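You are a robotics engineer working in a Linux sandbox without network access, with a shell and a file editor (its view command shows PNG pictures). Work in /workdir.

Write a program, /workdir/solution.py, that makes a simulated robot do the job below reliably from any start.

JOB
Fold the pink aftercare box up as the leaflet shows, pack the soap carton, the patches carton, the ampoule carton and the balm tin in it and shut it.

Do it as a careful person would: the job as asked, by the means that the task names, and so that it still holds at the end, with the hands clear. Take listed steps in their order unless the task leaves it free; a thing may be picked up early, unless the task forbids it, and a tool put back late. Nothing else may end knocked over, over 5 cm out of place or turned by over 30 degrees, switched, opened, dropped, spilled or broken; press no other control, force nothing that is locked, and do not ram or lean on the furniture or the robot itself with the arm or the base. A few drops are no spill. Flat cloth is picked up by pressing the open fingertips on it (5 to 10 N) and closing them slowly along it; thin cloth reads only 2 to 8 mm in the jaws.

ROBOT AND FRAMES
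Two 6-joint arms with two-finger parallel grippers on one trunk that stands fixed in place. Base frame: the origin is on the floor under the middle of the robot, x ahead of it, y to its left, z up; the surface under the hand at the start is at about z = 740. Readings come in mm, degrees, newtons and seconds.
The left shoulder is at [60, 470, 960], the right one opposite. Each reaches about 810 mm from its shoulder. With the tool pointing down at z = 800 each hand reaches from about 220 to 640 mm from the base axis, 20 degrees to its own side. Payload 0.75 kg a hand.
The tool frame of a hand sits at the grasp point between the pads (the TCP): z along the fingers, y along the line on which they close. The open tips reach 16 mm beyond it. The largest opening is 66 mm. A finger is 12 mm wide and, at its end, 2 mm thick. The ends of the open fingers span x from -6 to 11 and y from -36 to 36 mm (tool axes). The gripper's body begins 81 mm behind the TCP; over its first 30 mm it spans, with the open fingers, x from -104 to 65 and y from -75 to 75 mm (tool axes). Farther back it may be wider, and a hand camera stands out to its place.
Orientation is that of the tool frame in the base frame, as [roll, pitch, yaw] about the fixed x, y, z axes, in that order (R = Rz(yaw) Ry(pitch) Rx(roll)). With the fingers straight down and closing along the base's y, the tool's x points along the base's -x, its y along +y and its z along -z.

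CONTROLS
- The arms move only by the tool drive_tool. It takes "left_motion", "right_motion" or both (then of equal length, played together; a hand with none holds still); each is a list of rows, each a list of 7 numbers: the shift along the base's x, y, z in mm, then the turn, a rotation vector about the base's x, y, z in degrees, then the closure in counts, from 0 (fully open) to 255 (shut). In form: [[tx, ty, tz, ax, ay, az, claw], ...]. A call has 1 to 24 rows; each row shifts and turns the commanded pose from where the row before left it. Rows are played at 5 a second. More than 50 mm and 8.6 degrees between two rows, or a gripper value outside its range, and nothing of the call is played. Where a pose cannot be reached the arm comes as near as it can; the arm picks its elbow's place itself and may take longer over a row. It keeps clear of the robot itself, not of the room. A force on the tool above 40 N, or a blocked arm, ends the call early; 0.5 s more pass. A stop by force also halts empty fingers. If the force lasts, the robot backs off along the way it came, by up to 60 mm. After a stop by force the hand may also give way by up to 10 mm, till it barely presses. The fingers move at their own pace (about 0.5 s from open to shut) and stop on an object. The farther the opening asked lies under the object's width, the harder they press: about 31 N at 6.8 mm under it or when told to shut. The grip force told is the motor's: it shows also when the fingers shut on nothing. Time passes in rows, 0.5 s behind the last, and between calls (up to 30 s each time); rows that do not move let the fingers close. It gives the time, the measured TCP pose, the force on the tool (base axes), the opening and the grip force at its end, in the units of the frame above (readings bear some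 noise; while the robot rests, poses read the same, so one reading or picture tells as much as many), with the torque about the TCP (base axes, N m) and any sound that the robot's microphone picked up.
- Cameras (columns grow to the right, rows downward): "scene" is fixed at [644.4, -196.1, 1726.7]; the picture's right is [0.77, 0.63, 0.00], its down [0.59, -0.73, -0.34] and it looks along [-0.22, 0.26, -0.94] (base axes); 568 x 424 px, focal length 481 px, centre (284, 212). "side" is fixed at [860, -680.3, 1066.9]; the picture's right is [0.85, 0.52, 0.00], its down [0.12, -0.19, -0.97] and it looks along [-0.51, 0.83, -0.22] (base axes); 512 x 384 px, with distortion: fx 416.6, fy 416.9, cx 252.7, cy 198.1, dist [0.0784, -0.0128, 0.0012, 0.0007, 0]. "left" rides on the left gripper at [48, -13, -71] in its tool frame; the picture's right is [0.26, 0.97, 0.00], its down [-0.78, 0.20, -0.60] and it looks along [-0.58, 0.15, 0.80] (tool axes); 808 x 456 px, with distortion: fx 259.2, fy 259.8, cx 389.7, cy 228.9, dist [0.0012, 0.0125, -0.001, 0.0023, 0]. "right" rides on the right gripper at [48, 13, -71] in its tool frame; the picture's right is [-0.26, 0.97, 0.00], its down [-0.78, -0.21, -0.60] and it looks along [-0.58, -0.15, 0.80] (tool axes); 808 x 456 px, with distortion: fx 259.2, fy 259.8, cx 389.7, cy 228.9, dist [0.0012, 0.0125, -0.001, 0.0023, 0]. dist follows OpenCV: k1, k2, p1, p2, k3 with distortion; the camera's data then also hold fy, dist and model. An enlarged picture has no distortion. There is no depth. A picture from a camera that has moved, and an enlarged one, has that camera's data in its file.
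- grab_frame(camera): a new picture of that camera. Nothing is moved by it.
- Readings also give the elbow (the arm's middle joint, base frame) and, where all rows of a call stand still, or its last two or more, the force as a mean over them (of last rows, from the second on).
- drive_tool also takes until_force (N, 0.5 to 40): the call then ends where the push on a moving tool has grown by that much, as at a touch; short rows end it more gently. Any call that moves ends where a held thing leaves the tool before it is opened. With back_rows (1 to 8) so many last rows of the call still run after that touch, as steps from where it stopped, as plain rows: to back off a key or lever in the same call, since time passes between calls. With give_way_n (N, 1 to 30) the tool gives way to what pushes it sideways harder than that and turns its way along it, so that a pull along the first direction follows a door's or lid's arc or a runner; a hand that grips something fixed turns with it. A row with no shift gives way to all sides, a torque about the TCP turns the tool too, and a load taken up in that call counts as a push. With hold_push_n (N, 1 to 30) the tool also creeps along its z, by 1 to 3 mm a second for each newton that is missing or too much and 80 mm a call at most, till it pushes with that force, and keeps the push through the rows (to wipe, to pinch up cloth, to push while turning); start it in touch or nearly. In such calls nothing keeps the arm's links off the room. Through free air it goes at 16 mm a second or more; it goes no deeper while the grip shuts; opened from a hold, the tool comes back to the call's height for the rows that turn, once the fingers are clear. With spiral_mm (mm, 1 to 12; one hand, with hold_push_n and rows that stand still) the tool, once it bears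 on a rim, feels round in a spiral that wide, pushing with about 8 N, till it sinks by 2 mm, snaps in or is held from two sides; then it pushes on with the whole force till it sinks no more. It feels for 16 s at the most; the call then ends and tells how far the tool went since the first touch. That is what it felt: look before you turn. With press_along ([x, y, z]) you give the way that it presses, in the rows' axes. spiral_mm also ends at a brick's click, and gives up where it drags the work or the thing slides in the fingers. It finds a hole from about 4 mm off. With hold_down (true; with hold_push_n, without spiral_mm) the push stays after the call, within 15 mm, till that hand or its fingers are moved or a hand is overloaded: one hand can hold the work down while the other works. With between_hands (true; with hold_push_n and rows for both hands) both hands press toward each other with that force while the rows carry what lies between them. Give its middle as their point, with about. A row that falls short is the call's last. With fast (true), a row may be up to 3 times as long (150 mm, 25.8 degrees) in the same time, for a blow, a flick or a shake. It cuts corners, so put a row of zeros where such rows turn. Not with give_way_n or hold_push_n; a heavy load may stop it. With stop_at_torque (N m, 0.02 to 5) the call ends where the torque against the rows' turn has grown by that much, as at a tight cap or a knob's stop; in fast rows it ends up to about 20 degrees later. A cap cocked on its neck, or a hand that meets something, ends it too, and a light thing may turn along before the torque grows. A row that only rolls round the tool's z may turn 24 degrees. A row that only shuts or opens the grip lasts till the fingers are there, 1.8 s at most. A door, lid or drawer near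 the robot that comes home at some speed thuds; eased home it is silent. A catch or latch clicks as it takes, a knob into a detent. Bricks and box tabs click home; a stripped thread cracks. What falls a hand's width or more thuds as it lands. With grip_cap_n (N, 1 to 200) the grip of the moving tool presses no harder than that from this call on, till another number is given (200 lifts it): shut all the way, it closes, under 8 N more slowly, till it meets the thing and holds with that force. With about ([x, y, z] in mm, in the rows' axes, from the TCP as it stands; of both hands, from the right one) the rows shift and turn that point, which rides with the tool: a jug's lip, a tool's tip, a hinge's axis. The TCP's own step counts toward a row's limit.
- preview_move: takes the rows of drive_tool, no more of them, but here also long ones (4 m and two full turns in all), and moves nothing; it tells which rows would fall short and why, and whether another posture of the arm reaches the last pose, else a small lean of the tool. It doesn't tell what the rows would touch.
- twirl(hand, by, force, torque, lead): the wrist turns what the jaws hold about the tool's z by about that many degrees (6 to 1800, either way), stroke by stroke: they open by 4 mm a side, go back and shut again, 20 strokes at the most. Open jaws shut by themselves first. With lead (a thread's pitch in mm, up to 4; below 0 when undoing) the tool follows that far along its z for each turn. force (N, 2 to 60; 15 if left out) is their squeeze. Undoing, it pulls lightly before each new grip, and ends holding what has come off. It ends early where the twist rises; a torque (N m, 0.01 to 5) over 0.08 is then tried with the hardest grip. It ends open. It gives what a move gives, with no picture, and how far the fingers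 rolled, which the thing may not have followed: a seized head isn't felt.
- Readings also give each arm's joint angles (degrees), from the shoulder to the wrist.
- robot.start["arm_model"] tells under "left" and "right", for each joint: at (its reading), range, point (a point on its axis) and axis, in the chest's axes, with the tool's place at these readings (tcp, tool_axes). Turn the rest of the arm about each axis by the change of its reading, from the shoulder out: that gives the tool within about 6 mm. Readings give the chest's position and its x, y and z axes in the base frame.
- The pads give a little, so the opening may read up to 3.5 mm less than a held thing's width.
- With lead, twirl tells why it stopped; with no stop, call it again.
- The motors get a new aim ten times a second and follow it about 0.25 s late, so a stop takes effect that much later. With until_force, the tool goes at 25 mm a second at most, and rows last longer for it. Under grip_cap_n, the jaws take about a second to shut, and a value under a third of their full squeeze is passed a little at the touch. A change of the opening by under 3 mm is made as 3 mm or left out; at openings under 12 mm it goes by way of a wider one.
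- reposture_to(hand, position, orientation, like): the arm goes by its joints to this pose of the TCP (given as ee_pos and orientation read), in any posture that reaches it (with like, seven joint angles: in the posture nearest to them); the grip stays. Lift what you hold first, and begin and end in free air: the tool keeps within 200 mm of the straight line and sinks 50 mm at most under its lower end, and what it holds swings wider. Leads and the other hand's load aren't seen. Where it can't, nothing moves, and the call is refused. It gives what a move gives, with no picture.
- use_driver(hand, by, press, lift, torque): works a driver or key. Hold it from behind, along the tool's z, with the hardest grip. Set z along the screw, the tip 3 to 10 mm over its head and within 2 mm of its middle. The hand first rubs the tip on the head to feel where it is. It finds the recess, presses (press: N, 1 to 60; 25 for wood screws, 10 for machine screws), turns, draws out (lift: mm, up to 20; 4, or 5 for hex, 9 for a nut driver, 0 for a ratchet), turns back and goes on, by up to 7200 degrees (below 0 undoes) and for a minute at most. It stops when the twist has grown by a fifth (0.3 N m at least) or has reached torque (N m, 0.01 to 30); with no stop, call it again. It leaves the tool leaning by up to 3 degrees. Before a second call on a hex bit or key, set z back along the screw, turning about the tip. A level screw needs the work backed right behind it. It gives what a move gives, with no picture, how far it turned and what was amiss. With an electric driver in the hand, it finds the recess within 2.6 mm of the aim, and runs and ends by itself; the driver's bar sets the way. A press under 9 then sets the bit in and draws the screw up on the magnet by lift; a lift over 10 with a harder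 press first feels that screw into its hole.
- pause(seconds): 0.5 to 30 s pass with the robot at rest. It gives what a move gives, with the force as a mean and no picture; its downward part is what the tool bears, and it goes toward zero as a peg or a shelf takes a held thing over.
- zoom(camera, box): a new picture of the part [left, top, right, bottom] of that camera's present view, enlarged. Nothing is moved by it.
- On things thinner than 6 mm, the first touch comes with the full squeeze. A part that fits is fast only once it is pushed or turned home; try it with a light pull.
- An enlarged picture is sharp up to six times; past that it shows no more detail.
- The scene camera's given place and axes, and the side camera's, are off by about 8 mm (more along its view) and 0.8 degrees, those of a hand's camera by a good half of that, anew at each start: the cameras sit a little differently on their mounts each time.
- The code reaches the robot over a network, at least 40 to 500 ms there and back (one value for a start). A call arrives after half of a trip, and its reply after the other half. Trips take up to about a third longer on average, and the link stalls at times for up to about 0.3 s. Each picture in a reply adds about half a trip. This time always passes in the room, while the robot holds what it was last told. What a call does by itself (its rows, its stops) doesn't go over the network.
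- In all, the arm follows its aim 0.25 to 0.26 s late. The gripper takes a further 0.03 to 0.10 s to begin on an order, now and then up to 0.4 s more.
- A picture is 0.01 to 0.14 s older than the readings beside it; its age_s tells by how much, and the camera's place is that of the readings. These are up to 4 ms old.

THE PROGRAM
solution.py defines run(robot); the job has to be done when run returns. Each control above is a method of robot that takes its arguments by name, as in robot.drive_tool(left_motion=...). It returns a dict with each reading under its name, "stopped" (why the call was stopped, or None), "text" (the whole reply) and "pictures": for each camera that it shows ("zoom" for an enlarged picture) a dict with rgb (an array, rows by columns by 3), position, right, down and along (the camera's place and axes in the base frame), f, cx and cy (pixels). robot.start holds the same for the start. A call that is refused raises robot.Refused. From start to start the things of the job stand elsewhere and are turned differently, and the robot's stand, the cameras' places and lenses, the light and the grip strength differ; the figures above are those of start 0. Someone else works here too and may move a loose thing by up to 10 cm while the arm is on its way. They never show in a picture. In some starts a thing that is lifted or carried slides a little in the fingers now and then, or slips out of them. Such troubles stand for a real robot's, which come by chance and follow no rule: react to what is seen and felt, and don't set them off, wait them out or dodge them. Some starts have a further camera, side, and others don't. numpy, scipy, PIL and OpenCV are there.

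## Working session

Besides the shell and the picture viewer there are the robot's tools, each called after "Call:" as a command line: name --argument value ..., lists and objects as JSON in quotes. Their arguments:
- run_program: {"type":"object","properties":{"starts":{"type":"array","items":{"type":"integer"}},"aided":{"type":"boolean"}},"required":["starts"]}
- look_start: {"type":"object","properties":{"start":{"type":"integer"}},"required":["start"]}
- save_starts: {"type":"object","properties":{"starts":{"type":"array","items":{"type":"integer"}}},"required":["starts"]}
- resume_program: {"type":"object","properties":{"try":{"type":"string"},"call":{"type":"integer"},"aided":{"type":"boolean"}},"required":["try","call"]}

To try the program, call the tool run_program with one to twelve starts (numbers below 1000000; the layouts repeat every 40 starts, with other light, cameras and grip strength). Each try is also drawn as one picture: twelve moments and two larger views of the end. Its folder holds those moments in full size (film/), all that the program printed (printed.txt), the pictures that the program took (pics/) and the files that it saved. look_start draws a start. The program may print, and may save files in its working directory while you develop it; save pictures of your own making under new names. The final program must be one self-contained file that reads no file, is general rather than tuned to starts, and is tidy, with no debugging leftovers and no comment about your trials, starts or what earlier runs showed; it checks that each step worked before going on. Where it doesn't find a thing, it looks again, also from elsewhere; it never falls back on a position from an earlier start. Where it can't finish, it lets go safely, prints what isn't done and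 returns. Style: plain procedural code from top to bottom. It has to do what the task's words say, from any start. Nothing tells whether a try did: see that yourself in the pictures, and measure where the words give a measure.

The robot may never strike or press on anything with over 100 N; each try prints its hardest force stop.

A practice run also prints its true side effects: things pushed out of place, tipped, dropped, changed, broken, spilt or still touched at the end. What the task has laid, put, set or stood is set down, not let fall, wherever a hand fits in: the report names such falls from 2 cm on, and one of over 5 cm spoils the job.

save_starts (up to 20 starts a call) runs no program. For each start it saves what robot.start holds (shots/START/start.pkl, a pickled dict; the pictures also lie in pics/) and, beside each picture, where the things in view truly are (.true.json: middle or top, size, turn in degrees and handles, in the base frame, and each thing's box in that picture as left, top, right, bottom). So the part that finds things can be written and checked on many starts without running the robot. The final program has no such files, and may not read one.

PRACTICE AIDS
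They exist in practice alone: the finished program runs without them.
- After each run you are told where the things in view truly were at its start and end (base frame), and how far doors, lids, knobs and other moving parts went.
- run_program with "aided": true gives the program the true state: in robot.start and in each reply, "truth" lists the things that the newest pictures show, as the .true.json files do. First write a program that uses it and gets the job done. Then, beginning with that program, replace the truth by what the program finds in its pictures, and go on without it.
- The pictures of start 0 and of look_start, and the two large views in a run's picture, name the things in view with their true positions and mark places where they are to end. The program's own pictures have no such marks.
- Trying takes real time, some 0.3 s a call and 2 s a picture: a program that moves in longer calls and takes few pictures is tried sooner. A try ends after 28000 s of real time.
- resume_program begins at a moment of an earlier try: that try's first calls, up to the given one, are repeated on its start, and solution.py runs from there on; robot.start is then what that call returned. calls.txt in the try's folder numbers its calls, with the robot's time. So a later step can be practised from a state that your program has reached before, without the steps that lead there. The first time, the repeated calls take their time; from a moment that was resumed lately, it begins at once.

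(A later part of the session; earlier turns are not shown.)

```bash
cd /workdir; cat prog/e_flat.py prog/f_front.py
```

```text
# ---------------------------------------------------------------- sliding the blank

def in_base(frame, point):
    return frame[1] + frame[0] @ point


def drag_forces(spots, goal, press):
    """The sideways force at each spot that overcomes the friction under the two pressed panels."""
    now = state['box']
    corners = np.array([(x, y, 0) for x in (-85, 85) for y in (-66, 66, 118, 240)], float)
    way = np.array([in_base(goal, corner) - in_base(now, corner) for corner in corners]) @ now[0]
    friction = 0.1 * press * way / (np.linalg.norm(way, axis=1)[:, None] + 1)
    lever = (spots['left'] - spots['right']) * (1, 1, 0)
    torque = np.cross(corners - (spots['left'] + spots['right']) / 2, friction).sum(0)[2]
    couple = torque * np.cross(UP, lever) / (lever @ lever)
    return {'left': friction.sum(0) / 2 + couple, 'right': friction.sum(0) / 2 - couple}


def slide_blank(goal, press=11):
    """Both hands press on flat panels and drag the blank toward this frame."""
    now = state['box']
    near = [np.array(spot) for spot in ((40, -95, CARD), (40, -30, CARD), (55, 25, CARD))]
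    clear = [spot for spot in near if in_base(now, spot)[0] > 285 and in_base(goal, spot)[0] > 285]
    spots = {'left': np.array((-30, 200, CARD)), 'right': (clear or near[::-1])[0]}
    forces = drag_forces(spots, goal, press)

    def at(hand, frame, up=0, push=(0, 0, 0)):
        return reaching_pose(hand, in_base(frame, spots[hand]) + UP * up, push=frame[0] @ push)

    for hand in HANDS:
        rise(hand, 90)
    approach('left', lambda: at('left', state['box'], 130)._replace(width=OPEN))
    if box_shift(now) > 20:
        return
    now = state['box']
    travel('right', at('right', now, 90))
    go(**{hand: [at(hand, now, 80), at(hand, now, 12)] for hand in HANDS})
    go(25, **{hand: [at(hand, now), at(hand, now, push=-press * UP)] for hand in HANDS})
    start, end = (np.r_[frame[1][:2], yaw_of(frame[0])] for frame in (now, goal))
    frames = [flat_frame(*place) for place in np.linspace(start, end, int(box_shift(goal) / 6) + 3)]
    play({hand: [command for frame in frames[:1] * 2 + frames + frames[-1:] * 2
                 for command in commands_for(hand, [at(hand, frame, push=forces[hand] - press * UP)], 200, rows=1)]
          for hand in HANDS})
    state['box'] = goal
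    go(**{hand: [at(hand, goal, push=-4 * UP), at(hand, goal), at(hand, goal, 90)] for hand in HANDS})


def arrange(x, y, yaw, leeway=12):
    """Slides the blank till it lies about here."""
    goal = flat_frame(x, y, yaw)
    if box_shift(goal) < leeway:
        return
    for _ in range(6):
        slide_blank(goal)
        approach('left', lambda: reaching_pose('left', in_base(state['box'], (-30, 200, 130)), OPEN))
        if box_shift(goal) < min(leeway, 10):
            return park('right')
    raise Trouble('the blank does not slide into place')


# ---------------------------------------------------------------- folding a panel that lies flat

# How the left hand takes each panel: the point on its crease, the panel's length, which way the
# tool's x runs along the crease, the hand's lean along the crease, and how hard it presses.
PINCHES = {'left side': ((-86.5, 35), 49.7, -1, 0, 21), 'right side': ((86.5, 0), 49.7, 1, 8, 26),
           'inner wall': ((0, -124.5), 48.5, -1, 0, 20), 'right wing': ((82.2, 194), 41.8, 1, 8, 26),
           'left wing': ((-82.2, 194), 41.8, 1, 0, 21), 'flap': ((0, 240.7), 43.2, 1, 0, 21)}


def pinch_axes(name):
    """The way out from the crease, the hand's axes when upright, and which finger is the inner one."""
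    _, _, x_sign, along_lean, _ = PINCHES[name]
    outward = np.array([*PANELS[name][2], 0.0])
    R = tool_axes(-UP, x_sign * np.cross(UP, outward))
    return outward, R @ turned((0, 1, 0), along_lean), -int(np.sign(R[:, 1] @ outward))


def pinch_pose(name, inset, tilt, width, press=0, up=0, squeeze=0):
    """The inner fingertip stands this far inside the crease; the tilt about it raises the outer one."""
    outward, R, inner = pinch_axes(name)
    R = turned(CREASE_AXIS[name], tilt) @ R
    tip = np.array([*PINCHES[name][0], CARD + up]) - inset * outward
    return pose(tip, R[:, 2], R[:, 0], width, inner, -press * UP, squeeze)


def pinch_width(angle, tilt, inset, length):
    """The opening at which the outer finger just touches the panel."""
    edge = np.array([length * cosd(angle) + 1.2 * sind(angle) + inset, length * sind(angle) - 1.2 * cosd(angle) - 1.3])
    height = edge @ (-sind(tilt), cosd(tilt))
    width = edge @ (cosd(tilt), sind(tilt)) - 0.105 * height
    if height > 0:
        width = max(width, (inset * sind(angle) + 1.2 + 1.3 * cosd(angle)) / sind(angle - tilt))
    return width


def level_tilt(name, inset, width):
    """Feels the tilt at which the inner tip stands on the card and the outer one on the table."""
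    inner = pinch_axes(name)[2]
    go(left=[pinch_pose(name, inset, 3, width, up=up) for up in (70, 8)])
    go(20, left=[pinch_pose(name, inset, 3, width, press) for press in (0, 12)])
    on_card = tip_now('left', inner)[2]
    lag = tip_now('left', -inner)[2] - on_card - width * sind(3)
    go(20, left=[pinch_pose(name, inset, -2.3, width, 12), pinch_pose(name, inset, -7, width, 12, up=5.3)])
    on_table = tip_now('left', -inner)[2]
    lag += on_table - tip_now('left', inner)[2] + width * sind(7)
    return np.degrees((on_table - on_card - lag / 2) / width) - 0.5


def end_pinch(name, inset, tilt):
    go(40, left=[pinch_pose(name, inset, tilt, OPEN, 10), pinch_pose(name, inset, tilt, OPEN, up=8),
                 pinch_pose(name, inset, 5, OPEN, up=8)])
    go(left=pinch_pose(name, inset, 3, OPEN, up=65))
    resync('left')


def catch_edge(name, inset):
    """Holds the blank down with one tip, and lifts the flat panel by its cut edge with the other."""
    _, length, _, _, press = PINCHES[name]
    span = length + inset
    width = min(65, span + 6)
    tilt = level_tilt(name, inset, width) + 0.4
    go(20, left=pinch_pose(name, inset, tilt, width, press))
    go(100, cap=8, left=[pinch_pose(name, inset, tilt + more, span, press, squeeze=SHUT)
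                         for more in (0, 0, *np.linspace(0, 3.5, 7))])
    go(100, left=pinch_pose(name, inset, 48, span - 3, 16, squeeze=SHUT))
    wait(4)
    end_pinch(name, inset, 48)
    state['angles'][name] = 20.0


def stroke_plan(angle, goal, inset, length):
    """Panel angle, hand tilt and opening along a stroke that keeps the outer finger under the panel."""
    height = length * sind(angle - 2) - inset * sind(2)
    top = min(44, np.degrees(np.arcsin(min(1, 0.65 * length / inset))))
    touch = inset * sind(top)
    plan = []
    for now in np.linspace(angle, goal, int(max(0, goal - angle) / 9) + 2):
        least = max(min(height, 22), height - 0.6 * (now - angle))
        tilt = max([2] + [tilt for tilt in np.arange(2, top, 0.5)
                          if length * sind(now - tilt) - inset * sind(tilt) >= least or now - tilt > 90])
        if now > 90 + top:
            tilt = min(tilt, 1 + np.degrees(np.arctan2(touch * sind(now) - 1.2 * cosd(now) - 1.3,
                                                       inset + touch * cosd(now) + 1.2 * sind(now))))
        plan.append((now, tilt, pinch_width(now, tilt, inset, length)))
    return plan


def bend_panel(name, inset, goal):
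    """Holds the blank down with one tip, and bends the raised panel on by tilting and shutting the hand."""
    _, length, _, _, press = PINCHES[name]
    angle, felt = state['angles'][name], inset
    go(80, left=[pinch_pose(name, inset, 4, OPEN, up=up) for up in (70, 8)])
    go(25, left=[pinch_pose(name, inset, 4, OPEN), pinch_pose(name, inset, 2, OPEN, press)])
    width = min(65, pinch_width(angle, 2, inset, length))
    if angle < 50:
        go(35, cap=8, left=[pinch_pose(name, inset, 2, width, press, squeeze=8)] * 4)
        extra = reading('left', 'gripper_width') - width
        felt += extra if extra > -5.5 and angle < 40 else 0
    plan = stroke_plan(angle + 8 * (angle >= 40), goal, felt, length)
    while len(plan) > 1:
        part = [step for step in plan[1:] if step[2] > plan[0][2] - 9] or plan[1:2]
        squeeze = 5 if part[0][0] - part[0][1] < 52 else 1
        go(60, cap=8 if part[0][0] < 105 else 11,
           left=[pinch_pose(name, inset, tilt, width, press, squeeze=squeeze) for _, tilt, width in part])
        plan = plan[len(part):]
        reached, tilt, width = plan[0]
        if reading('left', 'gripper_width') > width + 4:
            go(60, left=pinch_pose(name, inset, tilt, reading('left', 'gripper_width'), press, squeeze=squeeze))
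            break
    wait(5)
    end_pinch(name, inset, tilt)
    state['angles'][name] = max(angle, 0.6 * (reached - 3))


def look_at_panel(name, span=40):
    """Takes the left hand over a panel, to where it shows against the table, and tells whether the box was in place."""
    before = state['box']
    approach('left', lambda: pinch_pose(name, 75, 3, OPEN, up=90), {name: span})
    return box_shift(before) < 12


def fold_flat(name, rest, place, inset=7):
    """Folds a panel up from the table till it stays at about this angle; place() puts the box right."""
    length = PINCHES[name][1]
    goal = rest / 0.6 + 3
    for _ in range(9):
        place()
        in_place = look_at_panel(name)
        angle = state['angles'][name]
        if angle > rest - 6:
            return
        if not in_place:
            continue
        if angle < 9:
            catch_edge(name, inset)
        else:
            deep = min(0.72 * length if goal < 145 else length + 4, 58 - length * cosd(angle))
            bend_panel(name, deep, min(goal, 75 + 99.4 * deep / length))
    raise Trouble(f'the {name} does not stay up')


def fold_left_side():
    fold_flat('left side', 81, lambda: arrange(372, 165, -32, 16))


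def fold_right_side():
    fold_flat('right side', 81, lambda: arrange(365, 158, -32, 22))


# ---------------------------------------------------------------- the ears

FRONT_PLACE = (369, 99, -31)   # where the box lies while its front is folded

# For each ear: its corner of the box, the hand that folds it, how that hand leans inward along x
# and along y (at the start and at the end), the height of its tip and how far it bends the ear.
EARS = {'right front ear': ((1, -1), 'right', (4, -14), (8, 20), 14, 132),
        'left front ear': ((-1, -1), 'right', (-9, -14), (3, 20), 17, 132),
        'left back ear': ((-1, 1), 'left', (4, -14), (8, 27), 14, 138),
        'right back ear': ((1, 1), 'left', (4, -14), (8, 27), 14, 138)}


def ear_pose(name, angle, push=0, up=0):
    """The outer finger lies against the ear, low down and near its end."""
    (sx, sy), _, x_leans, y_leans, height, _ = EARS[name]
    z = lean(-sx * np.interp(angle, (60, 130), x_leans), -sy * np.interp(angle, (0, 70), y_leans))
    along = np.array([-sx * sind(angle), sy * cosd(angle), 0])
    normal = np.array([sx * cosd(angle), sy * sind(angle), 0])
    bulk = np.array([(side * (5 + 0.32 * back), -sx * y, -back) for back in (0, 30) for side in (-1, 1)
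                     for y in (0.1 * back, 2 + 0.47 * back)]) @ tool_axes(z, (0, -1, 0)).T
    tip = np.array([sx * 88.5, sy * 63.3, height + up]) + 45 * along + (1.2 - (bulk @ normal).min()) * normal
    return pose(tip, z, (0, -1, 0), 30, -sx, -push * normal)


def fold_ear(name):
    """Swings an ear in till it stays across the box."""
    (sx, sy), hand, _, _, _, goal = EARS[name]
    for _ in range(4):
        approach(hand, lambda: pose((sx * 55, sy * 65 - 25, 125), lean(0, -sy * 8), (0, -1, 0), OPEN), {name: 50})
        angle = state['angles'][name]
        if angle > 70:
            return
        start = min(angle - 18, 50)
        go(**{hand: [ear_pose(name, start, up=70), ear_pose(name, start)]})
        go(40, **{hand: [ear_pose(name, now, np.interp(now - angle, (0, 20, 70), (0, 1, 2)))
                         for now in np.linspace(angle, goal, 9)]})
        wait(5)
        go(60, **{hand: [ear_pose(name, now) for now in (110, 90, 70, 55)] + [ear_pose(name, 55, up=70)]})
        resync(hand)
        state['angles'][name] = 70.0
    raise Trouble(f'the {name} does not stay in')


def pin(spot, z):
    """The left hand holds the floor down at this spot."""
    def at(up, press=0, width=0):
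        return pose((*spot, CARD + 2 + up), z, (0, -1, 0), width, push=-press * UP)

    before = state['box']
    approach('left', lambda: at(110, width=OPEN))
    if box_shift(before) > 20:
        raise Trouble('the box has been moved')
    go(left=[at(80), at(12)])
    go(25, left=[at(0), at(0, 18)])


def unpin():
    go(left=arms['left']['aim']._replace(load=np.zeros(6)))
    rise('left', 95)


def fold_front_ears():
    arrange(*FRONT_PLACE, 12)
    pin((-5, 45), lean(10, -22))
    fold_ear('right front ear')
    fold_ear('left front ear')
    park('right')
    unpin()


# ---------------------------------------------------------------- the front wall

GRIP_X = np.array([8.0, 0, 0])   # the right hand works on the front wall a little right of its middle
FRONT = ('front wall', 'wall top', 'inner wall')


def slope(angle):
    """The direction that rises from the box's y axis by this angle."""
    return np.array([0, cosd(angle), sind(angle)])


def front_point(wall, total, r):
    """The point on the inner wall's outer face, r from its crease; total is the sum of the three creases."""
    return (GRIP_X + (0, -66.5, 1.2) + 51.2 * slope(180 - wall) + 6.8 * slope(180 - (wall + total) / 2)
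            + r * slope(180 - total) + 1.2 * slope(270 - total))


def front_angles():
    return state['angles']['front wall'], sum(state['angles'][name] for name in FRONT)


def look_at_front(doubt):
    approach('right', lambda: pose((8, -115, 135), lean(0, 12), (-1, 0, 0), OPEN), doubt)


def loosen_inner_wall():
    """Creases the inner wall so that a fingertip fits under its edge."""
    for _ in range(6):
        arrange(*FRONT_PLACE, 20)
        in_place = look_at_panel('inner wall', 25)
        if front_angles()[1] > 13:
            return
        if in_place:
            catch_edge('inner wall', 8)
            state['angles'].update({'wall top': 6.0, 'inner wall': 12.0})
    raise Trouble('the inner wall does not come up')


def raise_front():
    """The near finger of the right hand lifts the inner wall's edge, and the front wall with it."""
    def at(wall, total, push=0, off=(0, 0, 0)):
        share = np.clip((total - 76) / 30, 0, 1)
        tip = (1 - share) * (front_point(wall, total, 48.5) - 11 * slope(112)) + share * front_point(wall, total, 38)
        return pose(np.maximum(tip, (-np.inf, -np.inf, 3)) + off, lean(0, 16), (-1, 0, 0), 30, -1, push * slope(90 - total))

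    wall, total = front_angles()
    go(right=[at(wall, total, off=(0, -10, 70)), at(wall, total, off=(0, -10, 10))])
    go(30, right=[at(wall, total, off=(0, -10, 0)), at(wall, total, off=(0, 1, 0))])
    go(40, right=[at(0.54 * now - 8, now, 1.5) for now in (30, 45, 60, 75, 90) if now > total]
       + [at(0.45 * now, now, 2.5) for now in (110, 130, 150, 170)])
    wait(5)
    go(60, right=[at(0.45 * now, now) for now in (150, 130, 110)] + [at(50, 110, off=(0, -15, 40))])
    resync('right')
    state['angles'].update(zip(FRONT, (50.0, 18.0, 22.0)))


def wall_pose(height, down=0, width=9, squeeze=0):
    """The right hand's fingers stand on either side of the doubled front wall."""
    return pose(GRIP_X + (0, -63, height), lean(0, 2), (-1, 0, 0), width, push=-down * UP, squeeze=squeeze)


def roll_front():
    """The far finger rolls the inner wall in, and both then pinch it against the front wall."""
    def at(wall, total, tilt, push=0, slack=None, down=0, off=(0, 0, 0)):
        tip = front_point(wall, total, 36)
        width = OPEN if slack is None else front_point(90, total, 36)[1] + 68 + slack
        return pose(tip + off, lean(0, tilt), (-1, 0, 0), width, 1, push * slope(90 - total) - down * UP)

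    wall, total = front_angles()
    total = min(total, 180)
    clear = 12 * slope(270 - total)
    go(right=[at(wall, total, 16, off=clear + (0, -3, 40)), at(wall, total, 16, off=clear + (0, 0, 4))])
    go(40, right=[at(np.interp(now, (total, 195), (wall, 84)), now, np.interp(now, (130, 200), (16, 8)), 3)
                  for now in np.linspace(total + 10, 195, 6)])
    wait(2)
    go(30, right=at(86, 210, 6, 4, 6))
    go(30, cap=10, right=[at(90, now, 2, 2, 4, 10) for now in (225, 240, 255)])
    go(30, cap=20, right=[wall_pose(20, 5, squeeze=SHUT)] * 8)
    go(30, cap=10, right=[wall_pose(20, 5, squeeze=SHUT)] * 6)
    go(30, cap=12, right=[wall_pose(12, 6, squeeze=SHUT)] * 6)


def press_tabs_home():
    """While the right hand pinches the doubled wall, the left presses on its ridge."""
    def at(height, press=0):
        return pose((-68, -62.5, height), lean(21, -10), (0, -1, 0), push=-press * UP)

    aside = pose((-110, 30, 115), lean(21, -10), (0, -1, 0))
    unpin()
    go(left=[aside, at(90), at(68)])
    go(25, left=[at(56)] + [at(54, press) for press in (5, 10, 15, 20, 24) for _ in range(3)])
    wait(2)
    go(left=[at(56), at(90), aside])
    go(30, right=wall_pose(14, squeeze=SHUT))
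    inside = pose(GRIP_X + (0, -43, 16), lean(0, 2), (-1, 0, 0), 40, 1)
    go(30, right=[inside, inside])
    rise('right', 90)
    state['angles'].update(zip(FRONT, (90.0, 84.0, 96.0)))
    state['angles'].update(dict.fromkeys(('left side', 'right side', 'left front ear', 'right front ear'), 89.0))


def fold_front():
    """Raises the front wall and rolls the inner wall in over the ears, till its tabs hold."""
    if front_angles()[0] < 20:
        loosen_inner_wall()
    arrange(*FRONT_PLACE, 12)
    for _ in range(3):
        pin((-45, 50), lean(10, -22))
        look_at_front({'inner wall': 20} if front_angles()[0] < 20 else {'front wall': 25, 'inner wall': 40})
        if front_angles()[0] < 30:
            raise_front()
            look_at_front({'front wall': 20, 'inner wall': 25})
        if front_angles()[0] < 30:
            raise Trouble('the front wall does not come up')
        roll_front()
        press_tabs_home()
        look_at_front({'front wall': 45})
        if front_angles()[0] > 83:
            return
        state['angles'].update({'wall top': 45.0, 'inner wall': 50.0})
        park('right')
    raise Trouble('the tabs do not hold')
```

```bash
cd /workdir; cat prog/g_back.py prog/h_pack.py prog/z_run.py tools/dbg.py tools/build.py tools/show.py
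```

```text
# ---------------------------------------------------------------- the back wall and the lid

def hold_front():
    """The right hand takes the box by its doubled front wall."""
    approach('right', lambda: wall_pose(130, width=OPEN))
    go(right=wall_pose(80, width=30))
    go(60, right=wall_pose(22, width=30))
    go(30, cap=25, right=[wall_pose(22, squeeze=SHUT)] * 3)
    if not 4 < reading('right', 'gripper_width') < 13:
        raise Trouble('the front wall is not in the hand')


def carry(x, y, yaw, down=12):
    """Slides the held box to this place, and holds it down there."""
    go(30, right=wall_pose(22, squeeze=SHUT))
    state['box'] = flat_frame(x, y, yaw)
    go(40, right=[wall_pose(22, squeeze=SHUT), wall_pose(22, down, squeeze=SHUT)])


def let_front_go():
    go(30, right=wall_pose(22, squeeze=SHUT))
    go(60, right=[wall_pose(22, width=30)] * 4 + [wall_pose(85, width=30)])
    resync('right')


def shift_box(x, y, yaw, leeway):
    """Moves the box, once its front wall stands, unless it lies about here already."""
    if box_shift(flat_frame(x, y, yaw)) > leeway:
        park('left')
        hold_front()
        carry(x, y, yaw, 0)
        let_front_go()
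        park('right')


def fold_back_ears():
    park('left')
    hold_front()
    carry(364, 106, -18)
    fold_ear('left back ear')
    fold_ear('right back ear')
    let_front_go()
    park('right')


def fold_wings():
    for name in ('right wing', 'left wing'):
        fold_flat(name, 88, lambda: shift_box(364, 106, -18, 25), 5)


def fold_flap():
    """The flap is creased only part of the way: its spring against the front wall keeps the lid shut."""
    fold_flat('flap', 55, lambda: shift_box(364, 106, -18, 25))


def lid_point(wall, total, r, out=0):
    """The point r along the lid and that far off its middle plane, on the outside."""
    return np.array([0, 66.5, 1.2]) + 51 * slope(wall) + r * slope(total) + out * slope(total - 90)


def lid_angles():
    return state['angles']['back wall'], state['angles']['back wall'] + state['angles']['lid']


def look_at_lid(span):
    approach('left', lambda: pose((-40, 170, 250), lean(15, -5), (-1, 0, 0), OPEN), {'back wall': span, 'lid': span, 'flap': 15})


def lift_lid():
    """The left hand lifts the lid by its flap, so far that it stays off the table."""
    def at(total, width, out=0, squeeze=0):
        way = 0.87 * total + state['angles']['flap']
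        tip = lid_point(0.58 * total, total, 123.2) + (24 + out) * slope(way)
        return pose(tip, -slope(way - 0.1 * total), (-1, 0, 0), width, squeeze=squeeze)

    start = lid_angles()[1]
    travel('left', at(start, 30, 70))
    go(60, left=at(start, 30))
    go(30, cap=15, left=[at(start, 3, squeeze=SHUT)] * 2)
    go(60, left=[at(total, 3, squeeze=SHUT) for total in np.linspace(start, 66, 8)])
    wait(4)
    go(60, left=[at(total, 3, squeeze=SHUT) for total in np.linspace(66, 35, 4)])
    go(60, left=[at(35, 30)] * 4 + [at(35, 30, 60)])
    resync('left')
    state['angles'].update({'back wall': 18.0, 'lid': 14.0})


def push_lid_up():
    """The shut fingers of the left hand get under the lid, and push it up till the back wall stands."""
    wall, start = lid_angles()

    def at(total, push=0, off=(0, 0, 0)):
        tilt = np.clip(113 - total, 22, 48)
        out = 1.2 + max(0, 38 * np.tan(np.radians(108 - tilt - total))) * (total < 100)
        across = slope(-tilt)
        tip = lid_point(np.interp(total, (start, 108), (wall, 64)), total, np.interp(total, (100, 150), (85, 92)), out)
        tip += 5 * across * np.sign(across @ slope(total - 90))
        return pose(tip + off, lean(0, -tilt), (0, -1, 0), push=push * slope(total + 90))

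    behind = 45 * slope(max(start, 35) - 15) + (0, 15, 0)
    rise('left', 220)
    travel('left', at(start, off=behind + 110 * UP))
    go(left=[at(start, off=behind - 5 * UP), at(start, off=8 * slope(start - 90))])
    go(50, left=[at(total, 1.5) for total in np.linspace(start, 108, 8)])
    wait(5)
    go(60, left=[at(total) for total in (95, 80, 65, 55)] + [at(55, off=(0, 55, 20)), at(55, off=(0, 55, 120))])
    resync('left')
    state['angles'].update({'back wall': 35.0, 'lid': 16.0})


def raise_back():
    """Creases the back wall and the lid, which then stand half open."""
    park('left')
    hold_front()
    carry(364, 106, -18)
    for _ in range(5):
        look_at_lid(20)
        wall, total = lid_angles()
        if wall > 27 and total > 42:
            park('left')
            carry(*PACKING_PLACE, 0)
            return let_front_go()
        lift_lid() if total < 24 else push_lid_up()
    raise Trouble('the back wall does not come up')


# ---------------------------------------------------------------- packing

PACKING_PLACE = (318, 30, -46)


# ---------------------------------------------------------------- the job

STEPS = [('find the blank', calibrate),
         ('fold the left side up', fold_left_side),
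         ('fold the right side up', fold_right_side),
         ('fold the front ears in', fold_front_ears),
         ('roll the front wall in', fold_front),
         ('fold the back ears in', fold_back_ears),
         ('crease the wings', fold_wings),
         ('crease the flap', fold_flap),
         ('fold the back wall up', raise_back)]


def let_go():
    """Eases off and opens both hands, and lifts them clear of the box."""
    for hand in HANDS:
        take_stock(hand)
        here = arms[hand]['aim']
        here = here._replace(width=min(OPEN, here.width + 25))
        go(40, **{hand: [here] * 5 + [here._replace(p=here.p - 55 * here.R[:, 2])]})
        rise(hand, 130)


def attempt(name, step):
    """Does one step; after trouble it lets go, finds the box anew and tries again."""
    for tries in range(3):
        try:
            if tries and state['calibrated']:
                park('right')
                find_box('left')
            step()
            return True
        except (Trouble, state['robot'].Refused) as trouble:
            print(f'Could not {name}: {trouble}')
            try:
                let_go()
            except (Trouble, state['robot'].Refused):
                pass
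    return False


def run(robot):
    start_up(robot)
    for number, (name, step) in enumerate(STEPS):
        if not attempt(name, step):
            print('Not done:', '; '.join(name for name, _ in STEPS[number:]))
            return
# ---- dev harness
import pickle,sys,base64,zlib
DBG=dict(n=0,truth=[],looks=[]); FIRST,LAST,BLOB=0,99,None; WATCH=True
SHORT={n:''.join(w[0] for w in n.split()) for n in NAMES[1:]}; SHORT.update(lid='lid',flap='fl')
def LOG(*a): print(*a,file=open('log.txt','a'))
def r1(v,k=1): return np.round(np.asarray(v,float),k).tolist()
def truth_of(T):
    out={}
    for t in T or []:
        n=t['name'].replace('pink aftercare box ','').replace('lid wing','wing').replace('lid flap','flap')
        if 'now' in t and n in SHORT: out[n]=t['now']
        elif t['name']=='pink aftercare box': out['box']=t
        elif t['name'].endswith(('carton','tin','board')): out[t['name'].split()[0]]=t
    return out
class Spy:
    def __init__(s,r): s.r=r; s.start=r.start; s.Refused=r.Refused
    def __getattr__(s,k):
        def f(**kw):
            DBG['n']+=1
            try: z=getattr(s.r,k)(**kw)
            except s.Refused as e: LOG('  REFUSED',DBG['n'],str(e)[:150]); raise
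            if z.get('pictures'): DBG['truth']=truth_of(z.get('truth')); DBG['pic']=DBG['n']
            else:
                o=[l[:130] for l in z.get('text','').split('\n') if l and not l.startswith(('clock','left_','right_','chest','truth','left joints','right joints')) and 'left the tool' not in l]
                o=[l for l in o if not l.startswith('stops so far')]
                if o: LOG('  TEXT',DBG['n'],o[:2])
                if 'box' in state and 'aim' in arms.get('right',{}):
                    state['readings']=z; f=sys._getframe(1)
                    while f.f_code.co_name in('go','play','wait','set_command','resync'): f=f.f_back
                    hs=[h for h in HANDS if h+'_motion' in kw] or HANDS
                    _print(DBG['n'],f.f_code.co_name,'STOP'*bool(z['stopped']),*[f"{h[0]} {r1(tip_now(h))} off {r1((chain(arms[h]['model'],true_joints(h))[0]-arms[h]['aim'].p)@state['box'][0])} F {r1(reading(h,'wrist_force')@state['box'][0],0)} w {reading(h,'gripper_width')}/{arms[h]['aim'].width:.0f} g {reading(h,'grip_force')}" for h in hs],file=open('trace.txt','a'))
            return z
        return f
def peek(tag='',zoom=None,size=150):
    """truth from the fixed cameras, and maybe a close side picture"""
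    if not WATCH or DBG.get('dry'): return
    T={}
    for cam in ('side',) if 'side' in DBG['cams'] else ('scene',):
        sd=DBG['cams'][cam]; d=in_base(state['box'],np.array(zoom or (0,40,30),float))-sd['position']; D=d@sd['along']; u=sd['f']*(d@sd['right'])/D+sd['cx']; v=sd['f']*(d@sd['down'])/D+sd['cy']; w=(size if zoom else 260)*sd['f']/D
        state['robot'].zoom(camera=cam,box=[max(0,int(u-w)),max(0,int(v-w*.75)),min(sd['size'][1],int(u+w)),min(sd['size'][0],int(v+w*.75))]); T.update(DBG['truth'])
    b=T.get('box'); LOG('   ~',tag,DBG['n'],' '.join(f'{SHORT[k]}{v:.0f}' for k,v in T.items() if k in SHORT and abs(v)>2),b and r1(b['centre'][:2]+[b['yaw'],b['tilt']],0))
_see_box,_look,_hand_view=see_box,look,hand_view
def see_box(view,doubt,*a):
    fit=DBG['fit']=_see_box(view,doubt,*a); DBG['searches']+=1; return fit
def look(hand,doubt=None,still=False):
    rec=dict(hand=hand,doubt=doubt or {},box=state['box'],angles=dict(state['angles']),estimate=state['estimate'].copy(),mount=arms[hand]['mount'],model=arms[hand]['model'],calibrated=state['calibrated'],covariance=state['covariance'].copy(),still=still)
    DBG['searches']=0; ok=_look(hand,doubt,still); fit=DBG['fit']; T=DBG['truth']; b=T.get('box')
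    rec.update(n=DBG['pic'],truth=T,ok=ok,readings={k:v for k,v in state['readings'].items() if k.startswith(hand)}); DBG['looks'].append(rec); pickle.dump(DBG['looks'],open('looks.pkl','wb'))
    f=sys._getframe(1)
    while f.f_code.co_name in('approach','<genexpr>','<lambda>','wrapped','look_at_panel','look_at_front','look_at_lid'): f=f.f_back
    A=fit['angles']; show=[k for k in A if k in (doubt or {}) or abs(A[k]-T.get(k,A[k]))>5]
    if rec['calibrated'] or not ok: LOG(' look',DBG['pic'],f.f_code.co_name,hand[0],'' if ok else 'FAILED','wide'*(DBG['searches']>1),f"{fit['found']}/{fit['share']:.2f}/{fit['sure']:.1f}",r1([*state['box'][1][:2],yaw_of(state['box'][0])],0),
        'err',b and r1([*(state['box'][1][:2]-b['centre'][:2]),yaw_of(state['box'][0])-b['yaw']],0),'nudge',r1(abs(state['estimate'][NUDGES[hand]]).max()),' '.join(f"{SHORT[k]}={A[k]:.0f}({T.get(k,np.nan):.0f})" for k in show))
    return ok
def logged(name,after=None):
    g=globals()[name]
    def wrapped(*a,**k):
        r=g(*a,**k); LOG('  ',name,DBG['n'],*[r1(x) if isinstance(x,float) else x for x in a if isinstance(x,(str,int,float))],'->',r1(r) if isinstance(r,float) else r if isinstance(r,(bool,int)) else '',after(*a) if after else ''); return r
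    globals()[name]=wrapped
for n_ in ('level_tilt','bend_panel','slide_blank','raise_front','roll_front','press_tabs_home','lift_lid','push_lid_up'): logged(n_)
_wait=wait
def wait(s):
    _wait(s)
    if s>=2: peek(sys._getframe(1).f_code.co_name)
_print=print
def print(*a,**k):
    if 'file' in k: return _print(*a,**k)
    LOG('PRINT',DBG['n'],*a); _print(*a)
def mark(k):
    pickle.dump((k,DBG['n'],DBG['cams'],{a:b for a,b in state.items() if a not in('robot','readings')},{h:{a:(tuple(b) if a=='aim' else b) for a,b in arms[h].items()} for h in HANDS},{a:b for a,b in state['readings'].items() if a!='pictures'}),open(f'st_{k}.pkl','wb'))
def run(robot):
    robot=Spy(robot); first=FIRST
    if BLOB:
        first,DBG['n'],DBG['cams'],s,a,r=pickle.loads(zlib.decompress(base64.b64decode(BLOB))); state.update(s,robot=robot,readings=r); arms.update(a)
        for h in HANDS: arms[h]['aim']=Pose(*arms[h]['aim'])
    else:
        DBG['cams']={c:{**{k:v for k,v in p.items() if k!='rgb'},'size':p['rgb'].shape} for c,p in robot.start['pictures'].items()}; start_up(robot)
    for k,(name,step) in list(enumerate(STEPS))[first:LAST+1]:
        LOG('STEP',k,name,'call',DBG['n'],'t',round(state['readings']['clock'])); mark(k)
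        if not attempt(name,step): LOG('GAVE UP'); return
        if k==0: LOG('  offsets',r1(state['estimate'][:12]))
    LOG('END call',DBG['n'],'t',round(state['readings']['clock'])); mark(k+1); peek('end')
# usage: build.py [final] [last=N] [from=runs/X/st_K.pkl] [nowatch] [extra.py ...] -> solution.py
import sys,glob,zlib,base64,pickle
src=''.join(open(f).read() for f in sorted(glob.glob('/workdir/prog/[a-z]_*.py'))); A=sys.argv[1:]
if 'final' not in A:
    src+='\n'+open('/workdir/tools/dbg.py').read()
    for a in A:
        if a.startswith('last='): src+='LAST=%s\n'%a[5:]
        elif a=='nowatch': src+='WATCH=False\n'
        elif a.startswith('from='): b=open(a[5:],'rb').read(); src+='BLOB=%r\n'%base64.b64encode(zlib.compress(b)); print('resume at call',pickle.loads(b)[1])
        else: src+=open(a).read()
open('/workdir/solution.py','w').write(src)
# show.py run_dir n1 n2 ... : replays looks offline with the present vision code -> /tmp/a.png
exec(open('/workdir/tools/vt.py').read())
SHORT={n:''.join(w[0] for w in n.split()) for n in NAMES[1:]}; SHORT.update(lid='lid',flap='fl')
def picfile(d,n):
    calls=[int(l.split()[0]) for l in open(d+'/calls.txt') if l.split()[-1] in('grab_frame','zoom')]
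    files=sorted((f for f in glob.glob(d+'/pics/*.png') if '/000_' not in f),key=lambda f:int(f.split('/')[-1].split('_')[0]))
    return files[calls.index(n)-len(calls)]
def replay(d,rec):
    h=rec['hand']; pic=util.load(picfile(d,rec['n'])); got={}
    class Rb:
        def grab_frame(s,camera): return {'pictures':{camera:pic}}
        def pause(s,seconds): return rec['readings']
    state.update(robot=Rb(),readings=rec['readings'],box=rec['box'],angles=dict(rec['angles']),estimate=rec['estimate'].copy(),covariance=rec['covariance'].copy(),calibrated=rec['calibrated'])
    arms[h]=dict(model=rec['model'],mount=rec['mount']); g=globals(); sb=g['see_box']
    def spy(view,*a): got['view']=view; got.setdefault('fits',[]).append(sb(view,*a)); return got['fits'][-1]
    g['see_box']=spy
    try: ok=look(h,rec['doubt'],rec['still'])
    finally: g['see_box']=sb
    fit=got['fits'][-1 if ok else 0]; T=rec['truth']; b=T.get('box'); A=fit['angles']
    err=np.array([*(state['box'][1][:2]-b['centre'][:2]),yaw_of(state['box'][0])-b['yaw']]) if b and ok else np.zeros(3)
    line=f"{d[-11:]} {rec['n']} {h[0]} {'ok' if ok else 'FAIL'} {len(got['fits'])} {fit['found']}/{fit['share']:.2f}/{fit['sure']:.1f} err {err.round(1).tolist()} "+' '.join(f"{SHORT[k]}={A[k]:.0f}({T.get(k,np.nan):.0f})~{fit['spread'][k]:.1f}" for k in A if k in rec['doubt'] or abs(A[k]-T.get(k,A[k]))>5)
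    return ok,got['view'],fit,err,line
if __name__=='__main__' and len(sys.argv)>1:
    ims=[]
    for a in sys.argv[1:]:
        if '_' in a: d='/workdir/runs/'+a; L={r['n']:r for r in pickle.load(open(d+'/looks.pkl','rb'))}; continue
        ok,v,fit,err,line=replay(d,L[int(a)]); print(line); ims.append(draw(v,fit))
    util.sheet(ims,'/tmp/a.png',2 if len(ims)<5 else 3,1.0 if len(ims)<5 else 0.66)
```

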